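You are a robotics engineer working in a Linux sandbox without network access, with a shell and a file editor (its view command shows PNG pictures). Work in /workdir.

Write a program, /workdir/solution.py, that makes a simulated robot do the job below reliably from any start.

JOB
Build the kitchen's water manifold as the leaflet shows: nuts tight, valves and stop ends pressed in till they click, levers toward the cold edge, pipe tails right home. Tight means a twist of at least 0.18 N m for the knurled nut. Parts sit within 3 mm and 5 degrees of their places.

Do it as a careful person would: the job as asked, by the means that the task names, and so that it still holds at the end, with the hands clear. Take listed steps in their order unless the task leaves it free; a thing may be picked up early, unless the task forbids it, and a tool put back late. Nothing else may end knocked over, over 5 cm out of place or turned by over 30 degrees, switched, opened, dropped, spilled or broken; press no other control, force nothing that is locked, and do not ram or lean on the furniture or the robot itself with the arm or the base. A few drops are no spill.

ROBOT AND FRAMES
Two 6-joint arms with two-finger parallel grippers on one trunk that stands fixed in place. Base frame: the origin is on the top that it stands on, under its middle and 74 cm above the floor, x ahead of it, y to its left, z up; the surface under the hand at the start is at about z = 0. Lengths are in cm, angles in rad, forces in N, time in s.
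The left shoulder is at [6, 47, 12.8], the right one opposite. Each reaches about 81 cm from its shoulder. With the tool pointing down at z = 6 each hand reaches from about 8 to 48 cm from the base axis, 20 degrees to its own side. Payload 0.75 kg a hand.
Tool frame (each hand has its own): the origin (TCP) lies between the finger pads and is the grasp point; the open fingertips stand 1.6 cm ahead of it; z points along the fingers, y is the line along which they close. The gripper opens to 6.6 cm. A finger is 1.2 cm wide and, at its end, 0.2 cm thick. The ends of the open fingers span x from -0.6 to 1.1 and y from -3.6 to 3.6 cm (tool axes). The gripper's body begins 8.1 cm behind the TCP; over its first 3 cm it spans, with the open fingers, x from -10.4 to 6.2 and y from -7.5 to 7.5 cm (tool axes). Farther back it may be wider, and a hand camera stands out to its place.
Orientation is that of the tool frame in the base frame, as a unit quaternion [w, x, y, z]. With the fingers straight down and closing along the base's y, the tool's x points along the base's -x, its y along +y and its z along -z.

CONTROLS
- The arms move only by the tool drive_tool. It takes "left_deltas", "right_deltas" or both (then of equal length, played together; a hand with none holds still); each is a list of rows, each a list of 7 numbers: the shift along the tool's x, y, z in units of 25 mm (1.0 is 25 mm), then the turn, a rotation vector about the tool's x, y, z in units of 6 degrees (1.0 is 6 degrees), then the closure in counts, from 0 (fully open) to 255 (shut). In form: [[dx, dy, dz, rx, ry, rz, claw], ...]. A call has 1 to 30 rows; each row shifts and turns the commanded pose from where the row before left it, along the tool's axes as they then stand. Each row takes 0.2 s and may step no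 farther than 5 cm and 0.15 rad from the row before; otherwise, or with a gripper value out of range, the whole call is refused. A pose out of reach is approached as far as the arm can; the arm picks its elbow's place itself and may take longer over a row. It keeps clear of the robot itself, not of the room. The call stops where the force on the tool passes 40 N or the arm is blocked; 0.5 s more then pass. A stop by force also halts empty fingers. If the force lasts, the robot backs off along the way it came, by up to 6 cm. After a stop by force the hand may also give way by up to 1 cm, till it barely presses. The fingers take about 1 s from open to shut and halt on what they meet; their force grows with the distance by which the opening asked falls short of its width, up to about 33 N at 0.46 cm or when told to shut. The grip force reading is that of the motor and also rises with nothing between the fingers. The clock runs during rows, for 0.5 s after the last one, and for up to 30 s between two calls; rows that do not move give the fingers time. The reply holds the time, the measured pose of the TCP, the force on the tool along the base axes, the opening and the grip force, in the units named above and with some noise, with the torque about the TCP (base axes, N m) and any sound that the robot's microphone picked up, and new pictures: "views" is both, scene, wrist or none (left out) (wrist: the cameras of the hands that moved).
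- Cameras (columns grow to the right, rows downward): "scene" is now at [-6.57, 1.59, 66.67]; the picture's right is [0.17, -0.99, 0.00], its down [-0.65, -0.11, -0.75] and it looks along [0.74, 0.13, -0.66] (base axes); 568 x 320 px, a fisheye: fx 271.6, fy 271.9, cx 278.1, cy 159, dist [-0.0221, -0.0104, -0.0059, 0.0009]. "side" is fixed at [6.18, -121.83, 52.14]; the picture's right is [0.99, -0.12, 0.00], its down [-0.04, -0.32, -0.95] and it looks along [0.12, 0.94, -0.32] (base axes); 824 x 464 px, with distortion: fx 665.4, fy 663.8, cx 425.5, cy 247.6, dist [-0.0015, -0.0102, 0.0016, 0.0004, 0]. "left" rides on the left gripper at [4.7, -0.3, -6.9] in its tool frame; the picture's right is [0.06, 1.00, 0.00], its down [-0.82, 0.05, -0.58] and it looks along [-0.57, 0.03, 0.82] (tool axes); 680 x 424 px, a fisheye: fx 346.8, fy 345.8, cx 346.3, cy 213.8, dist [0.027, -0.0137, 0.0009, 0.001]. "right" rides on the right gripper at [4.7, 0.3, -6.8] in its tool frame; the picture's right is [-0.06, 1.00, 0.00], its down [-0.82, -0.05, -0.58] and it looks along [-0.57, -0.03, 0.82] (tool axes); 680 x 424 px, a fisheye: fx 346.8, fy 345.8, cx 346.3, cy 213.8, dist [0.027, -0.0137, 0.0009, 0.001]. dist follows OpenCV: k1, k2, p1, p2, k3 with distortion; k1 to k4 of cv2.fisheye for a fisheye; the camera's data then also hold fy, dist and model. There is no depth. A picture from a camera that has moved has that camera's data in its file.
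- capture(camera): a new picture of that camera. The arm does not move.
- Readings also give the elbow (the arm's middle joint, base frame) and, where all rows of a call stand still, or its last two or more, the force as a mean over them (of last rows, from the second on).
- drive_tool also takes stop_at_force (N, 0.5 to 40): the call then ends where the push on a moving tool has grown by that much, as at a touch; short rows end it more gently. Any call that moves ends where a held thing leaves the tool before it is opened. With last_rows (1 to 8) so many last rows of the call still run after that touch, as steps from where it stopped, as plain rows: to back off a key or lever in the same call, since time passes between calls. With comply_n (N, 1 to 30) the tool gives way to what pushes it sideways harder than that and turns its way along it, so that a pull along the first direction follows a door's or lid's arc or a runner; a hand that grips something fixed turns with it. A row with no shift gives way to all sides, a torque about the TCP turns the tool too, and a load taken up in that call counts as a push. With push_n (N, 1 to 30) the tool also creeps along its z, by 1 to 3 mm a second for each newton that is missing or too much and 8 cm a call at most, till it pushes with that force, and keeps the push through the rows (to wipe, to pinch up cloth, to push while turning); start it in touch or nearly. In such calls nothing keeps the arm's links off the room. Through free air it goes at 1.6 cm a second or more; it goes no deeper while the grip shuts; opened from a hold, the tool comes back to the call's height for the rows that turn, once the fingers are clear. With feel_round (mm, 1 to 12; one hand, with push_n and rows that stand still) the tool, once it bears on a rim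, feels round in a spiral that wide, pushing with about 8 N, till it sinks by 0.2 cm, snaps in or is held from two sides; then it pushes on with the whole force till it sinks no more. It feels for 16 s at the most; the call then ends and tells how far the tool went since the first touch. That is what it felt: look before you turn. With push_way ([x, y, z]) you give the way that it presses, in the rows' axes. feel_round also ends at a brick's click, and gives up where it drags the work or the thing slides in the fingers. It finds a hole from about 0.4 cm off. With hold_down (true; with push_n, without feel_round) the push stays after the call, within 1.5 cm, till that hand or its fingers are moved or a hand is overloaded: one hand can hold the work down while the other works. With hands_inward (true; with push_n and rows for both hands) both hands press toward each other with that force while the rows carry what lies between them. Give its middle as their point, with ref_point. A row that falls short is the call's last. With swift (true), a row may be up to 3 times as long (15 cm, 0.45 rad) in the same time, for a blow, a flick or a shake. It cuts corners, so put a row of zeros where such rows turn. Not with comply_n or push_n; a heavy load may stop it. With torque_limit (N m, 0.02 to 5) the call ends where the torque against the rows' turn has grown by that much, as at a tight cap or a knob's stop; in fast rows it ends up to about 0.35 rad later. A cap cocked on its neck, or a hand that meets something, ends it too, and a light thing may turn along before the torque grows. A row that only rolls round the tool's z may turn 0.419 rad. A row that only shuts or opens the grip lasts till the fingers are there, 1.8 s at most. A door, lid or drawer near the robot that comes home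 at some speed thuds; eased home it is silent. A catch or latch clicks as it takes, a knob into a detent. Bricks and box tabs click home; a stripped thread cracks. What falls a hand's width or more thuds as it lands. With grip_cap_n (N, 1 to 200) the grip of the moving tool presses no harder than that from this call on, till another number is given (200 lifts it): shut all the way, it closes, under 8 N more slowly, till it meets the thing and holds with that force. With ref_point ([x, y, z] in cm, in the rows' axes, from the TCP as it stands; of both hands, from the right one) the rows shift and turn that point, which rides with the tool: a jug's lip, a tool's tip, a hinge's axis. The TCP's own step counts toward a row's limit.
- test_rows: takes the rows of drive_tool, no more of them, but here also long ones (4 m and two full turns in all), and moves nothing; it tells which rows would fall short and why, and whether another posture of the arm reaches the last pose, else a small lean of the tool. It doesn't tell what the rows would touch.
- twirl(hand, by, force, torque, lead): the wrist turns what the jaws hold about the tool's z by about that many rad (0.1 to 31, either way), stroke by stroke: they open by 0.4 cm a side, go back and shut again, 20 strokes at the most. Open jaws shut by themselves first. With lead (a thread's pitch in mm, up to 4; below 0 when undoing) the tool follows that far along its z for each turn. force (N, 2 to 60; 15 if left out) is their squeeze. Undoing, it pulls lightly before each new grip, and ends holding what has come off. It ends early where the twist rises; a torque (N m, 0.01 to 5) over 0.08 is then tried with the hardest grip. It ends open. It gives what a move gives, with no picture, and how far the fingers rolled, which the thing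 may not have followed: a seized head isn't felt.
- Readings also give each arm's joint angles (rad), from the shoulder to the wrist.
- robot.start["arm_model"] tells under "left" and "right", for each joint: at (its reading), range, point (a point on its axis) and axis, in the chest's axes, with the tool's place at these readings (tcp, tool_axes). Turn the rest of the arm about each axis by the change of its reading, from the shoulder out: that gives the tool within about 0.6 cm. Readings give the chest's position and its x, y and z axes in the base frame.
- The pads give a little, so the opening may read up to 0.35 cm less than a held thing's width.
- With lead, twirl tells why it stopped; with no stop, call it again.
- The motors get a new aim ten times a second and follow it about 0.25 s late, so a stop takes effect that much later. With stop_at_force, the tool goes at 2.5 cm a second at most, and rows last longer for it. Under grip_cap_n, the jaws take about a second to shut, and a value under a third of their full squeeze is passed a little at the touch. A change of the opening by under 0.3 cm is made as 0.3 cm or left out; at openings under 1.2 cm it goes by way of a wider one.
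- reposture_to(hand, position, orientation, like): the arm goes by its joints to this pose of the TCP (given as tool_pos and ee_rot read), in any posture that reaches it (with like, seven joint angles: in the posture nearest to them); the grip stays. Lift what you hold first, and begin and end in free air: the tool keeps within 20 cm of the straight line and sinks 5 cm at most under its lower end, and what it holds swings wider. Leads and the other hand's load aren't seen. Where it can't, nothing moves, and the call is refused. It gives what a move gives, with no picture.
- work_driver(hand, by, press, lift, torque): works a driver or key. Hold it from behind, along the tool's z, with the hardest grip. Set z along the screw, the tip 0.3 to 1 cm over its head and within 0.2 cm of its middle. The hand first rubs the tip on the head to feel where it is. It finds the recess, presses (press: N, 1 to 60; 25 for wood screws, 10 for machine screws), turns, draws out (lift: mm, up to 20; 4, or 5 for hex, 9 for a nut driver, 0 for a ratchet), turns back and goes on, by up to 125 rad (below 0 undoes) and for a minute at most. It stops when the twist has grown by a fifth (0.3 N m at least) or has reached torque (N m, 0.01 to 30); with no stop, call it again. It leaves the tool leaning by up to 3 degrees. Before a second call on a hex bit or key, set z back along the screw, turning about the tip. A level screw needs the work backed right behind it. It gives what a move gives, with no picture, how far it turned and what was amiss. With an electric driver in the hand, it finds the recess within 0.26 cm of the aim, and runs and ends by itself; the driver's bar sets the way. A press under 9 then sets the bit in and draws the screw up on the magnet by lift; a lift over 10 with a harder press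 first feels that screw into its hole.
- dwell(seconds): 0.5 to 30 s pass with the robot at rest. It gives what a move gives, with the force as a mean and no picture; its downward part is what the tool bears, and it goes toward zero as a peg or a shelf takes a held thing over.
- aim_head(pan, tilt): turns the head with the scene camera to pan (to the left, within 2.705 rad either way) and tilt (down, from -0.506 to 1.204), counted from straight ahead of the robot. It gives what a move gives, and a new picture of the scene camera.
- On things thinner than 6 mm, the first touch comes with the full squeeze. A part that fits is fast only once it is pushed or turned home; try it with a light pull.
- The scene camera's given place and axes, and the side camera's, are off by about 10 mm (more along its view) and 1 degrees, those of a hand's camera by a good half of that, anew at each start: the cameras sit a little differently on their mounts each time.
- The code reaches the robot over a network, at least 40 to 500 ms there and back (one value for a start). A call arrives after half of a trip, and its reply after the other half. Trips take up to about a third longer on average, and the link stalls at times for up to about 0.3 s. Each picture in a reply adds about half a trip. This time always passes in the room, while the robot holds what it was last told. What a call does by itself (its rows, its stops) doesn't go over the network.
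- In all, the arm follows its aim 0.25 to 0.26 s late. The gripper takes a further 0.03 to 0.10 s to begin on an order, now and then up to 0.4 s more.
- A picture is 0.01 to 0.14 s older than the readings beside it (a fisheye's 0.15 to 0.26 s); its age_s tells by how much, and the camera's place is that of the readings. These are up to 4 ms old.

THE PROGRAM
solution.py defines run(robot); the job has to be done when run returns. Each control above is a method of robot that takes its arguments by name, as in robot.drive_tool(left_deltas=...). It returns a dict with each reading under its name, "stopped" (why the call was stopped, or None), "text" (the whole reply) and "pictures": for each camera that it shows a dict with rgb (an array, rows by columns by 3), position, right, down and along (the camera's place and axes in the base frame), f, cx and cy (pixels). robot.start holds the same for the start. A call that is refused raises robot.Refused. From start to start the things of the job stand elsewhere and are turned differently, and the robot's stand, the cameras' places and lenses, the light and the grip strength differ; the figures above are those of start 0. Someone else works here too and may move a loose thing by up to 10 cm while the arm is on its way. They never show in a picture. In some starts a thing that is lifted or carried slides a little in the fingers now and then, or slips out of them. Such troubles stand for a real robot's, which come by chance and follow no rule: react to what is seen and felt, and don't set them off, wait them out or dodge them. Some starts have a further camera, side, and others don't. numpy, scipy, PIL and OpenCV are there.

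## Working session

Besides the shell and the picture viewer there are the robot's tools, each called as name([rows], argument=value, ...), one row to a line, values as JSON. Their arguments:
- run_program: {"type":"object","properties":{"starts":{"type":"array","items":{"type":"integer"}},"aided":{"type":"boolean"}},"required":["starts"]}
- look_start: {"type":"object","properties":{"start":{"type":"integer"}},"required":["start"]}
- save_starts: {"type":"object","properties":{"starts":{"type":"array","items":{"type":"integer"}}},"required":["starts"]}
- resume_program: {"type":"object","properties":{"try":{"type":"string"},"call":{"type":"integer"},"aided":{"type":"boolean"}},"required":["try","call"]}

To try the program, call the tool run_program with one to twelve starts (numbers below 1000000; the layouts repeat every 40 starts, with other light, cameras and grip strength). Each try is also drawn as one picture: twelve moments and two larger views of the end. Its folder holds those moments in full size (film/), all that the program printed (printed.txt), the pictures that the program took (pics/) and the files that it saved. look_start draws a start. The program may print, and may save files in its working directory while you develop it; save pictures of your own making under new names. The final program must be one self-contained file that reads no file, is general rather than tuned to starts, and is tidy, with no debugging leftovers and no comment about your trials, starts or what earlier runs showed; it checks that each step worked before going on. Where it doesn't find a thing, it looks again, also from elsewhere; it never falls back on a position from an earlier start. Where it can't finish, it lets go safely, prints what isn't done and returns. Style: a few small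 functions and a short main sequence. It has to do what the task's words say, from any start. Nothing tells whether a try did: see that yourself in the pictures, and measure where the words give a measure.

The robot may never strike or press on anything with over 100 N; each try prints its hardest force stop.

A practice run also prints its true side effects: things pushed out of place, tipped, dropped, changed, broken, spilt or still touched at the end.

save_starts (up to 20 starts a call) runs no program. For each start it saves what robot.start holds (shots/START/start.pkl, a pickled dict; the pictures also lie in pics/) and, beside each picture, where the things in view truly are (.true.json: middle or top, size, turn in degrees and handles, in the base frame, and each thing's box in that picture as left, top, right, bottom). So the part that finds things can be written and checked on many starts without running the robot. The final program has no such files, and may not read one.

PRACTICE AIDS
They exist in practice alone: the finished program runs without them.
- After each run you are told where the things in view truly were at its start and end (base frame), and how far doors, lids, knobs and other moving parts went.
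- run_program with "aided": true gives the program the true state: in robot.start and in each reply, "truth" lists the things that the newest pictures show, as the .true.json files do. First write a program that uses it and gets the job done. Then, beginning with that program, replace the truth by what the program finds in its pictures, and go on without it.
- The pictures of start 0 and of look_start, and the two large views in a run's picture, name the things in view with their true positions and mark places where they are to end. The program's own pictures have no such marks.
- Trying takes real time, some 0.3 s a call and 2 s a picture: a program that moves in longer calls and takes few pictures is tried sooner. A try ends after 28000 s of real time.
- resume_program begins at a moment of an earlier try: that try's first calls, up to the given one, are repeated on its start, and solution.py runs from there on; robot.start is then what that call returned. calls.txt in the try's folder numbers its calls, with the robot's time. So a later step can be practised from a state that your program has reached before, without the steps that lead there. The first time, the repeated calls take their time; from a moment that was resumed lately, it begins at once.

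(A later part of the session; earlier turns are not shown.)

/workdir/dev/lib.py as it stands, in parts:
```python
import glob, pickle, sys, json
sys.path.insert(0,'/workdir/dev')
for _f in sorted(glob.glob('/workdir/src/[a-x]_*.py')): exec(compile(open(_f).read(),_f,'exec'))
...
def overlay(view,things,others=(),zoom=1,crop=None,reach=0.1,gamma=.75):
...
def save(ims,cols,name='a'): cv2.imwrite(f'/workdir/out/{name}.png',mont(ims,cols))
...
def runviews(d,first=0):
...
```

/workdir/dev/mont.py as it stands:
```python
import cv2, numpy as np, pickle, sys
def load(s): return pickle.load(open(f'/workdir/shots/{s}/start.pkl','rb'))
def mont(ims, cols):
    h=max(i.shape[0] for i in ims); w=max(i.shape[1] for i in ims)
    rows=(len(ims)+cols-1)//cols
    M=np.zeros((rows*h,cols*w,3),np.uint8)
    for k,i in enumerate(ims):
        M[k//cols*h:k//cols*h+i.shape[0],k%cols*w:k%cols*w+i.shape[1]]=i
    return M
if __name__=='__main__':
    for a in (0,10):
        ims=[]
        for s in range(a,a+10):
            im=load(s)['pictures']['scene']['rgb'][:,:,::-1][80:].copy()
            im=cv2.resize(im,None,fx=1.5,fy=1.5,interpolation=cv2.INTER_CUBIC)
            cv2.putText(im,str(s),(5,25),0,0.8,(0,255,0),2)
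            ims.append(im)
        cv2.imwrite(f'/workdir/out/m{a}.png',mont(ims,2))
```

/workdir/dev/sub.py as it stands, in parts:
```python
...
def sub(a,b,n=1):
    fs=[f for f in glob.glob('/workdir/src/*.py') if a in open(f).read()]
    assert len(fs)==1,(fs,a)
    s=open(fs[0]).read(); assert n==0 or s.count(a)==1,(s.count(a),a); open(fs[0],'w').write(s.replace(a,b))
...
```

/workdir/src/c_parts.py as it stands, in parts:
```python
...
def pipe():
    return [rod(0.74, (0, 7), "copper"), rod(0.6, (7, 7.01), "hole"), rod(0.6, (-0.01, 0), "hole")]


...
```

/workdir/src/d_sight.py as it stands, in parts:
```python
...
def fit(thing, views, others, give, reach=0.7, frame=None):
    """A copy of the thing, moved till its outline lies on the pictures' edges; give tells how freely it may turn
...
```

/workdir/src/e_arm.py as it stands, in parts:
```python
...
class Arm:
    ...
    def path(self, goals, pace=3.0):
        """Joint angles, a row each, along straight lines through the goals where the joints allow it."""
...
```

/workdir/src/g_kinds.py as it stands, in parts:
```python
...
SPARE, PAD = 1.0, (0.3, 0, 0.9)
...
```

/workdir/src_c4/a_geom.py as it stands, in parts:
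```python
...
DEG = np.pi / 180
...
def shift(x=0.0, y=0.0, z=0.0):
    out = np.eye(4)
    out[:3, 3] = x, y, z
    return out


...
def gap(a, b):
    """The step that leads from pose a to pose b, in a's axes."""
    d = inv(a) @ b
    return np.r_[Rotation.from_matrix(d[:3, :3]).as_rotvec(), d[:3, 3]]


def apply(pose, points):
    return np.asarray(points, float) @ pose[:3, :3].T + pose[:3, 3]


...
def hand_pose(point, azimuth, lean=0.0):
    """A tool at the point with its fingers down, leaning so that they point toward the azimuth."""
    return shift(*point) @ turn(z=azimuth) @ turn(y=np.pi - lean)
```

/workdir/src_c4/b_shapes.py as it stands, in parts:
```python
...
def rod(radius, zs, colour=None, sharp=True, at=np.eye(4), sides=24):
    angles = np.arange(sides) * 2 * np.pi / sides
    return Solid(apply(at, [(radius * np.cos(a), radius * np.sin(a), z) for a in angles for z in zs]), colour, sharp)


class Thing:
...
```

View /workdir/out/a.png

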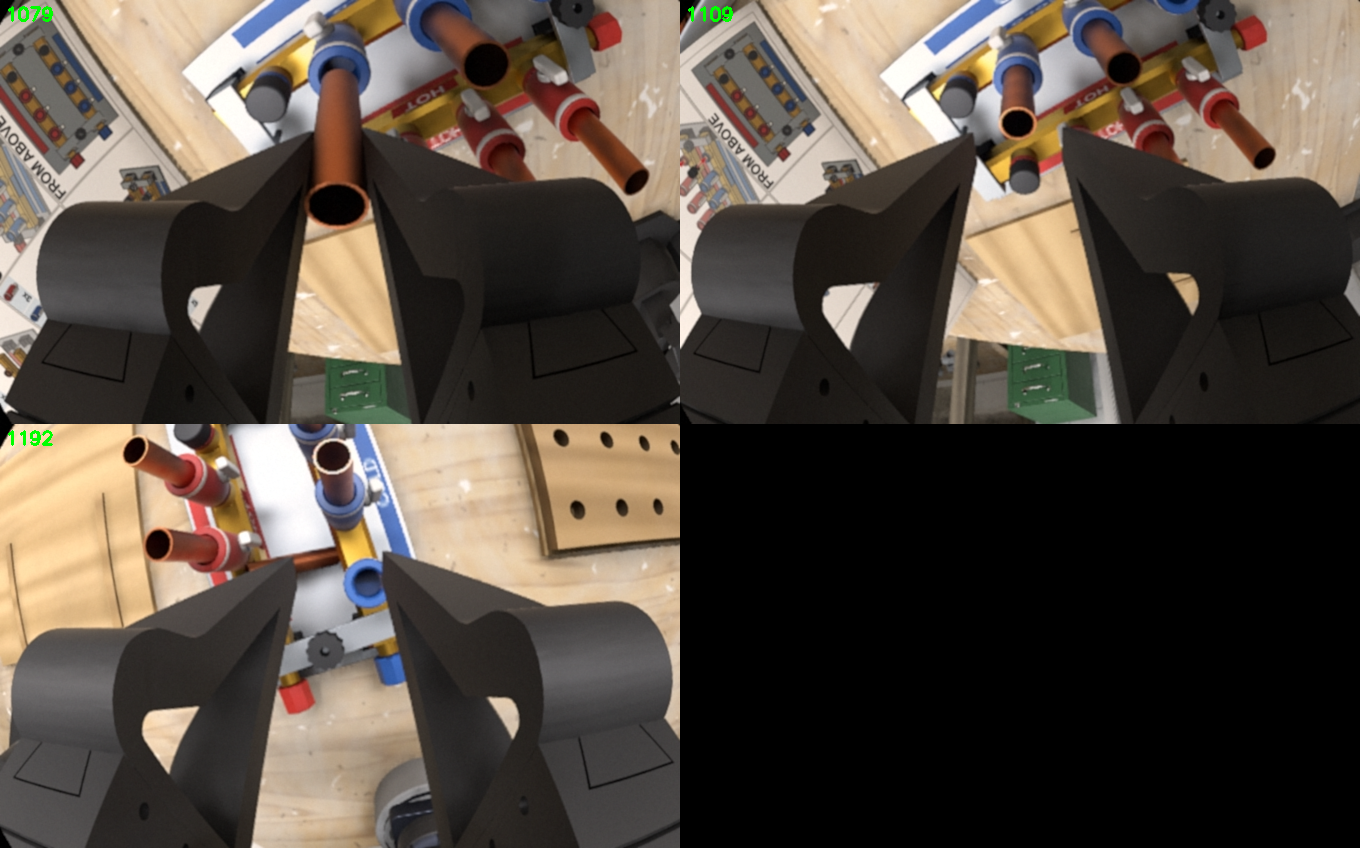

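View /workdir/runs/024_start17/film.png

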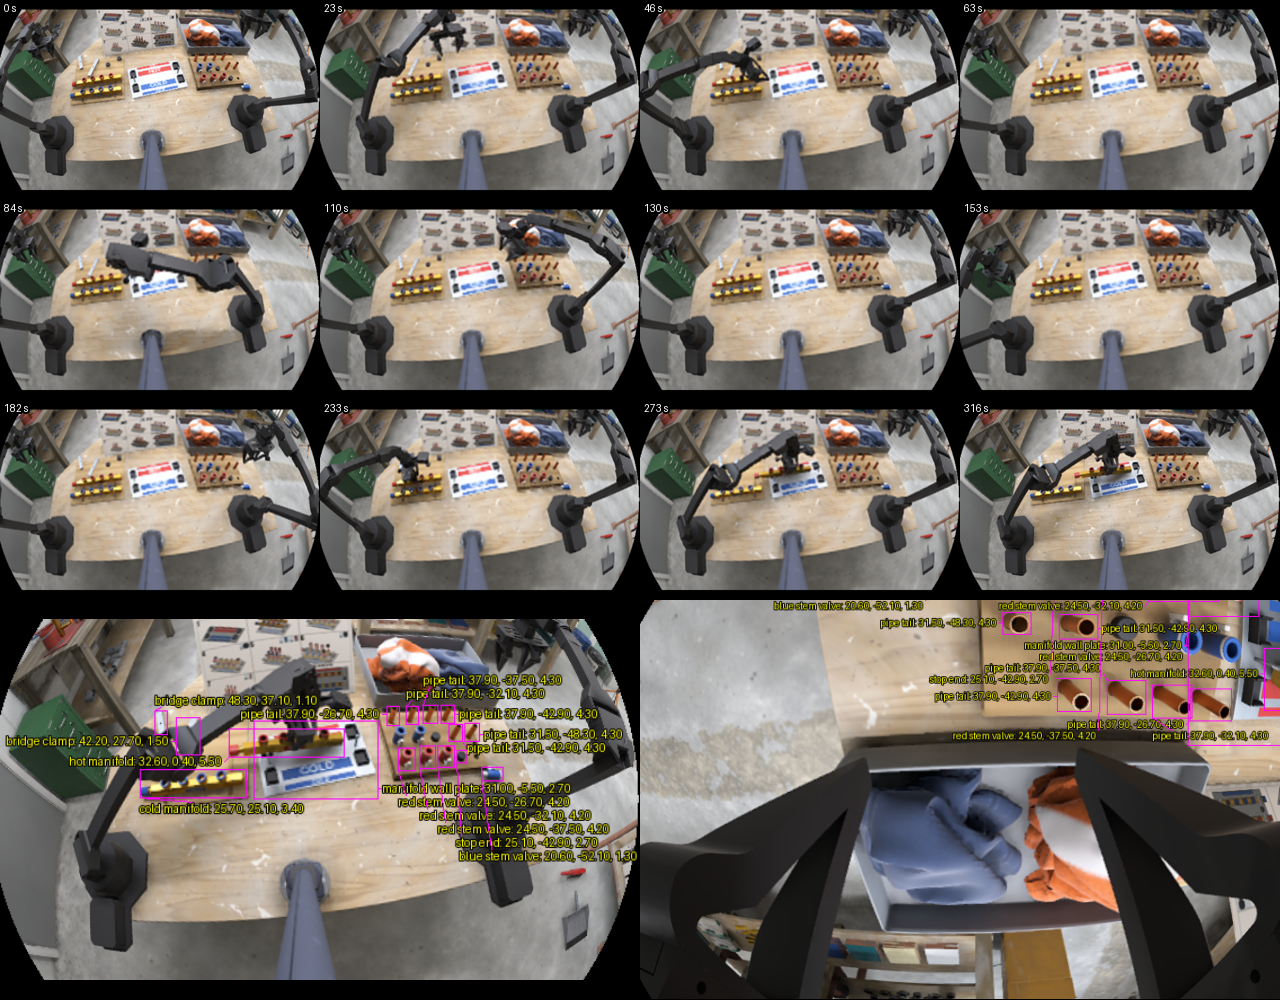

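```bash
cd /workdir; cat dev/t10.py | head -20; cat > dev/t15.py <<'E'
from lib import *
V,cal,log=runviews('024_start6',700)
ims=[]
for v in V:
    if v.call in (779,894,965,1002,1078,1079):
        pad=v.tool@shift(*PAD); best=None
        for lean in range(-40,41,8):
            h=hand_pose((0,0,5.2),0,lean*DEG)@inv(shift(*PAD))
            t=Thing('pipe',pipe(),v.tool@inv(h))
            f=fit(t,[v],[],(0.01,0.04,0.02,0.3,0.05,0.3),frame=pad)
            if best is None or f.support>best.support: best=f;bl=lean
        loc=inv(v.tool)@best.pose
        print(v.call,bl,round(best.support,2),best.seen,'top',apply(loc,[0,0,7]),'bottom',apply(loc,[0,0,0]),v.opening)
        ims.append(overlay(v,[best],zoom=2.2,crop=(300,520),gamma=.6))
save(ims,6)
E
python3 dev/t15.py
```

```text
from lib import *
import lib,time
rng=np.random.default_rng(0)
def bench(run,ck,V):
    d=pickle.load(open(f'/workdir/runs/{run}/ck{ck}.pkl','rb'))
    B=Bench([V[0].arm,V[-1].arm]); B.plate=Thing('plate',plate(),d['plate']); B.rack=Thing('rack',rack(),d['rack'])
    B.loose=[Thing(n,KINDS[n].solids,p) for n,p in d['loose']]; B.fitted={SEATS[k]:Thing(n,KINDS[n].solids,p) for k,(n,p) in d['fitted'].items()}
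    return B
def test(B,v):
    p=apply(v.tool,(0,0,9)); 
    for part in sorted(B.loose,key=lambda t:norm(middle(t)-p))[:(5 if v.arm.side=='right' else 1)]:
        give=(0.02, 0.02, 0.2, 0.6, 0.6, 0.12); O=B.things(part)
        t0=time.time(); f=fit(part,[v],O,give); a=agreement(f,v,O); dt=time.time()-t0
        bad=[]
        for k in range(25):
            d=rng.uniform(.8,5); an=rng.uniform(0,6.28)
            g=fit(part.at(shift(d*np.cos(an),d*np.sin(an))@part.pose@turn(z=rng.normal()*.3)),[v],O,give)
            if norm(g.pose[:3,3]-f.pose[:3,3])>.25: bad.append((g.support,agreement(g,v,O),norm(g.pose[:3,3]-f.pose[:3,3])))
        bad=np.array(bad); k=np.argsort(-bad[:,0]*bad[:,1])[:3]
        print(v.call,part.name,'%.2f %.2f %.2fs'%(f.support,a,dt),'bad',bad[k].round(2).tolist())
779 -32 0.55 94 top [ 1.16  0.05 -1.14] bottom [-2.54  0.02  4.81] 1.35
894 0 0.62 106 top [ 0.43  0.04 -1.21] bottom [0.26 0.06 5.79] 1.35
965 24 0.81 123 top [-0.38  0.02 -0.99] bottom [2.42 0.02 5.43] 1.35
1079 8 0.76 112 top [ 0.18  0.01 -1.21] bottom [1.03 0.03 5.74] 1.35
```

View /workdir/out/a.png

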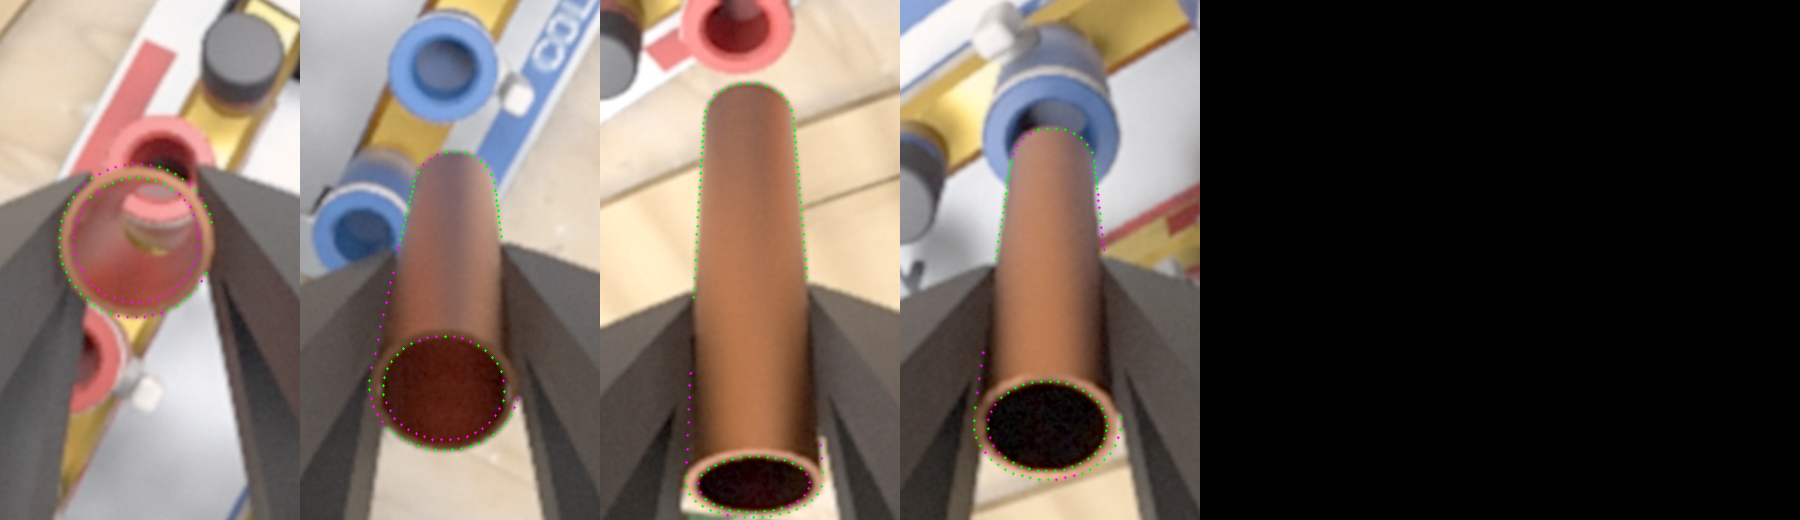

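```bash
cd /workdir; cat > dev/t15.py <<'E'
from lib import *
V,cal,log=runviews('024_start6',700)
V=[v for v in V if v.call in (894,896,965,967,1001,1003,1041,1079,1077)]
print([v.call for v in V])
leans={894:0,896:0,965:24,967:24,1001:16,1003:16,1041:16,1079:8,1077:8}
for ro in (.72,.74,.76):
  for ri in (.6,.63,.65,.67):
    S=[rod(ro, (0, 7), "copper"), rod(ri, (7, 7.01), "hole"), rod(ri, (-0.01, 0), "hole")]; out=[]
    for v in V:
        pad=v.tool@shift(*PAD); h=hand_pose((0,0,5.2),0,leans[v.call]*DEG)@inv(shift(*PAD)); best=None
        for lean in (-1,1):
            h=hand_pose((0,0,5.2),0,lean*leans[v.call]*DEG)@inv(shift(*PAD)); t=Thing('pipe',S,v.tool@inv(h))
            f=fit(t,[v],[],(0.01,0.04,0.02,0.3,0.05,0.3),frame=pad)
            if best is None or f.support>best.support: best=f; t0=t
        out.append((best.support,*gap(t0.pose,best.pose)[[3,5]]))
    out=np.array(out); print(ro,ri,out.mean(0),out[:,2])
E
python3 dev/t15.py
```

```text
[894, 896, 965, 967, 1001, 1003, 1077, 1079]
0.72 0.6 [ 0.72 -0.14  0.38] [0.41 0.47 0.26 0.25 0.42 0.47 0.4  0.37]
0.72 0.63 [ 0.73 -0.13  0.27] [0.28 0.34 0.23 0.21 0.26 0.3  0.27 0.24]
0.72 0.65 [ 0.73 -0.11  0.18] [0.22 0.27 0.18 0.17 0.1  0.21 0.18 0.15]
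0.72 0.67 [ 0.71 -0.1   0.09] [ 0.19  0.25  0.11  0.12 -0.02  0.16 -0.03 -0.03]
0.74 0.6 [ 0.67 -0.08  0.29] [0.31 0.38 0.2  0.16 0.25 0.36 0.33 0.31]
0.74 0.63 [ 0.74 -0.07  0.19] [0.21 0.26 0.16 0.13 0.18 0.21 0.21 0.18]
0.74 0.65 [ 0.74 -0.05  0.11] [0.12 0.19 0.13 0.1  0.05 0.11 0.12 0.08]
0.74 0.67 [ 0.72 -0.04  0.03] [ 0.05  0.11  0.07  0.06 -0.1   0.03  0.03 -0.02]
0.76 0.6 [ 0.62 -0.02  0.21] [0.24 0.3  0.14 0.06 0.21 0.26 0.25 0.23]
0.76 0.63 [ 0.72 -0.01  0.12] [0.12 0.18 0.11 0.04 0.09 0.12 0.16 0.13]
0.76 0.65 [0.75 0.01 0.04] [ 0.03  0.1   0.08  0.02 -0.02  0.02  0.07  0.03]
0.76 0.67 [ 0.75  0.03 -0.04] [-0.05  0.01  0.03 -0.01 -0.16 -0.09 -0.02 -0.07]
```

```bash
cd /workdir; cat > dev/holds.py <<'E'
import re,sys,numpy as np,collections
np.set_printoptions(precision=2,suppress=True,linewidth=200)
H=collections.defaultdict(list); R=collections.defaultdict(list); S=collections.defaultdict(list)
num=lambda l:[float(x) for x in re.findall(r'-?\d+\.\d*(?:e-?\d+)?',l)]
for run in sys.argv[1:]:
    fresh=False
    for l in open(f'/workdir/runs/{run}/notes.txt'):
        w=l.split()
        if len(w)<2: continue
        if w[1]=='plan': name=re.match(r'\d+ plan ([a-z ]+) ',l)[1].split()[-1]
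        if w[1]=='gripped': fresh=True
        if w[1]=='held' and fresh: H[name].append(num(l)[:1]+num(l)[-6:]); fresh=False
        if w[1]=='RESULT': R[name].append(num(l.split('[')[0])[-1:]+num(l)[-6:])
        if w[1]=='spot': S[name].append(num(l)[:1]+num(l)[-6:])
for t,D in (('held',H),('result',R),('spot',S)):
    for k,v in D.items(): v=np.array(v); print(t,k,len(v),'min %.2f'%v[:,0].min(),np.median(v,0),np.percentile(abs(v-np.median(v,0)),85,axis=0)[1:])
E
python3 dev/holds.py 024_start6 024_start0 024_start29
```

```text
held manifold 6 min 0.70 [ 0.82 -0.16 -0.5   0.04 -0.06  0.03  0.08] [0.61 0.68 0.14 0.14 0.07 0.05]
held clamp 7 min 0.41 [ 0.83  0.05 -0.11 -0.22 -0.1   0.04  0.12] [0.11 2.4  0.56 0.19 0.04 0.25]
held nut 9 min 0.49 [ 0.58  0.04 -0.82 -0.05  0.    0.03 -0.14] [0.12 0.83 0.1  0.12 0.07 0.37]
held valve 7 min 0.56 [0.77 0.04 0.21 0.13 0.02 0.01 0.04] [0.94 1.62 0.49 0.07 0.05 0.14]
held end 3 min 0.67 [ 0.9  -0.04 -0.02 -0.03 -0.02  0.01  0.01] [0.02 0.12 0.05 0.06 0.04 0.15]
held pipe 7 min 0.58 [ 0.64  0.03 -1.02  0.05  0.02  0.03 -0.32] [0.3  4.23 0.24 0.08 0.03 0.16]
result manifold 6 min 0.76 [ 0.85 -0.46 -0.01  0.01  0.02 -0.02 -0.05] [0.2  0.65 0.09 0.06 0.02 0.18]
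result clamp 6 min 0.84 [ 0.88 -0.01  0.11 -0.26  0.03  0.01  0.02] [0.01 0.28 0.56 0.11 0.02 0.13]
result nut 3 min 0.62 [0.71 0.07 0.04 2.35 0.02 0.01 0.16] [0.1  0.16 3.34 0.01 0.04 0.12]
result valve 6 min 0.77 [ 0.85  0.25  0.03 -0.38 -0.06 -0.04  0.21] [0.73 0.78 1.2  0.07 0.1  0.13]
result end 2 min 0.82 [ 0.83 -0.3   0.07 -0.21 -0.03 -0.01 -0.17] [0.23 0.14 2.1  0.01 0.03 0.07]
result pipe 5 min 0.36 [ 0.68  0.13 -0.19 -0.2   0.06 -0.02  0.39] [0.12 0.2  8.58 0.28 0.2  0.19]
spot manifold 6 min 0.73 [ 0.86  0.24 -0.54 -0.06  0.05 -0.04  0.07] [0.57 0.77 0.15 0.04 0.04 0.16]
spot clamp 6 min 0.89 [ 0.95 -0.08  0.09  0.03 -0.01  0.01 -0.04] [1.08 0.3  1.23 0.14 0.2  0.16]
spot nut 15 min 0.29 [ 0.72  0.07  0.31 -0.38 -0.01  0.06  0.05] [0.5  0.47 5.1  0.07 0.07 0.03]
spot valve 7 min 0.73 [ 0.87 -0.63 -0.15 -1.86  0.01 -0.05  0.08] [2.41 1.44 1.38 0.17 0.08 0.12]
spot end 3 min 0.88 [ 0.88 -0.01 -0.44 -2.04  0.03 -0.01 -0.02] [0.83 0.27 2.88 0.11 0.13 0.04]
spot pipe 8 min 0.09 [ 0.65 -0.03 -0.06 -0.38  0.08 -0.1   0.03] [0.45 0.38 4.6  0.22 0.22 0.02]
```

```bash
cd /workdir; cat dev/sub.py; cp -r src src_c5; cat > /tmp/p.py <<'E'
import sys; sys.path.insert(0,'/workdir/dev')
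from sub import *
sub('c_parts','''[rod(0.74, (0, 7), "copper"), rod(0.6, (7, 7.01), "hole"), rod(0.6, (-0.01, 0), "hole")]''','''[rod(0.755, (0, 7), "copper"), rod(0.65, (7, 7.01), "hole"), rod(0.65, (-0.01, 0), "hole")]''')
E
python3 /tmp/p.py; grep -n "0.755" src/c_parts.py
```

```text
import glob
def sub(a,b,n=1):
    fs=[f for f in glob.glob('/workdir/src/*.py') if a in open(f).read()]
    assert len(fs)==1,(fs,a)
    s=open(fs[0]).read(); assert n==0 or s.count(a)==1,(s.count(a),a); open(fs[0],'w').write(s.replace(a,b))
def func(name,new):
    """replace a top-level function or a method by name (def line prefix)"""
    import re
    hits=[]
    for f in glob.glob('/workdir/src/*.py'):
        s=open(f).read()
        for m in re.finditer(r'^( *)def %s\('%name,s,re.M): hits.append((f,s,m))
    assert len(hits)==1,(name,len(hits))
    f,s,m=hits[0]; ind=len(m.group(1))
    e=re.compile(r'\n+(?= {0,%d}[^ \n])|\n+\Z'%ind).search(s,m.end())
    open(f,'w').write(s[:m.start()]+new.strip('\n')+s[e.start():] if new.strip() else s[:m.start()]+s[e.end():])Traceback (most recent call last):
  File "/tmp/p.py", line 3, in <module>
    sub('c_parts','''[rod(0.74, (0, 7), "copper"), rod(0.6, (7, 7.01), "hole"), rod(0.6, (-0.01, 0), "hole")]''','''[rod(0.755, (0, 7), "copper"), rod(0.65, (7, 7.01), "hole"), rod(0.65, (-0.01, 0), "hole")]''')
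    ~~~^^^^^^^^^^^^^^^^^^^^^^^^^^^^^^^^^^^^^^^^^^^^^^^^^^^^^^^^^^^^^^^^^^^^^^^^^^^^^^^^^^^^^^^^^^^^^^^^^^^^^^^^^^^^^^^^^^^^^^^^^^^^^^^^^^^^^^^^^^^^^^^^^^^^^^^^^^^^^^^^^^^^^^^^^^^^^^^^^^^^^^^^^^^^^^^^^^^^^^^^^^^^
  File "/workdir/dev/sub.py", line 4, in sub
    assert len(fs)==1,(fs,a)
           ^^^^^^^^^^
AssertionError: ([], 'c_parts')
```

```bash
cd /workdir; grep -E "^955 " runs/024_start6/notes.txt | sed -E 's/ +/ /g' | cut -c1-90; grep -E "^(60|176|211) .*cand clamp" runs/024_start29/notes.txt | sed -E 's/ +/ /g' | cut -c1-90; grep -E "^1[0-9][0-9][0-9] .*(cand|SURVEY)" runs/024_start6/notes.txt | sed -E 's/ +/ /g' | cut -c1-90 | head -12
```

```text
955 cand pipe 0.95 54 [ 38.43 -16.27 4.12] 1.0
955 cand pipe 0.92 74 [ 32.19 -32.66 4.26] 1.0
955 cand pipe 0.92 72 [ 38.94 -32.37 4.2 ] 1.0
955 cand pipe 0.87 74 [ 38.58 -21.59 4.29] 1.0
955 cand pipe 0.87 78 [ 38.69 -26.98 4.27] 1.0
955 cand pipe 0.61 62 [ 39.91 -14.31 3.2 ] -0.03
955 cand pipe 0.56 43 [ 41.08 -12.88 3.25] -0.0
955 SURVEY missing {}
955 checkpoint 14 t=2150 cpu=192
955 plan pipe 2.41 right lean 24.99 [30.72 11.45 7.94] False
60 cand clamp 1.07 195 [38.85 41.65 0.92] 1.0
60 cand clamp 0.97 165 [50.68 41.57 0.47] -1.0
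60 cand clamp 0.78 216 [38.81 41.75 1.79] -1.0
60 cand clamp 0.78 193 [38.53 43.48 0.8 ] 1.0
60 cand clamp 0.74 193 [39.21 39.64 1.05] 1.0
60 cand clamp 0.73 199 [38.88 41.38 1.79] -1.0
60 cand clamp 0.63 170 [50.92 39.87 0.47] -1.0
60 cand clamp 0.62 169 [50.36 43.6 0.49] -1.0
176 cand clamp 0.96 164 [50.69 41.57 0.47] -1.0
176 cand clamp 0.78 159 [50.93 38.71 -0.19] 1.0
176 cand clamp 0.63 169 [51.07 39.06 0.45] -1.0
176 cand clamp 0.62 171 [50.41 43.42 0.48] -1.0
176 cand clamp 0.61 147 [51.01 36.48 0.17] 1.0
176 cand clamp 0.53 162 [50.13 45.08 0.52] -1.0
176 cand clamp 0.52 165 [51.16 37.92 0.57] -1.0
211 cand clamp 0.97 172 [50.66 41.58 0.5 ] -1.0
211 cand clamp 0.71 149 [50.96 38.95 -0.24] 1.0
211 cand clamp 0.64 172 [50.45 42.97 0.5 ] -1.0
211 cand clamp 0.63 169 [51. 39.34 0.49] -1.0
211 cand clamp 0.55 172 [50.14 45.22 0.48] -1.0
1232 cand pipe 0.54 100 [31.65 13.06 2.82] 0.04
1232 cand pipe 0.54 97 [33.33 13.33 2.96] 0.05
1232 SURVEY missing {'pipe': 1}
1267 SURVEY missing {'pipe': 1}
1301 SURVEY missing {'pipe': 1}
1337 cand pipe 0.65 57 [32.22 13.09 2.87] 0.03
1337 cand pipe 0.64 53 [33.68 13.28 2.92] 0.02
1337 SURVEY missing {'pipe': 1}
1373 SURVEY missing {'pipe': 1}
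1407 SURVEY missing {'pipe': 1}
1445 cand pipe 0.57 119 [24.73 12.52 3.11] 0.0
1445 cand pipe 0.53 87 [31.3 13.55 3.2 ] 0.01
```

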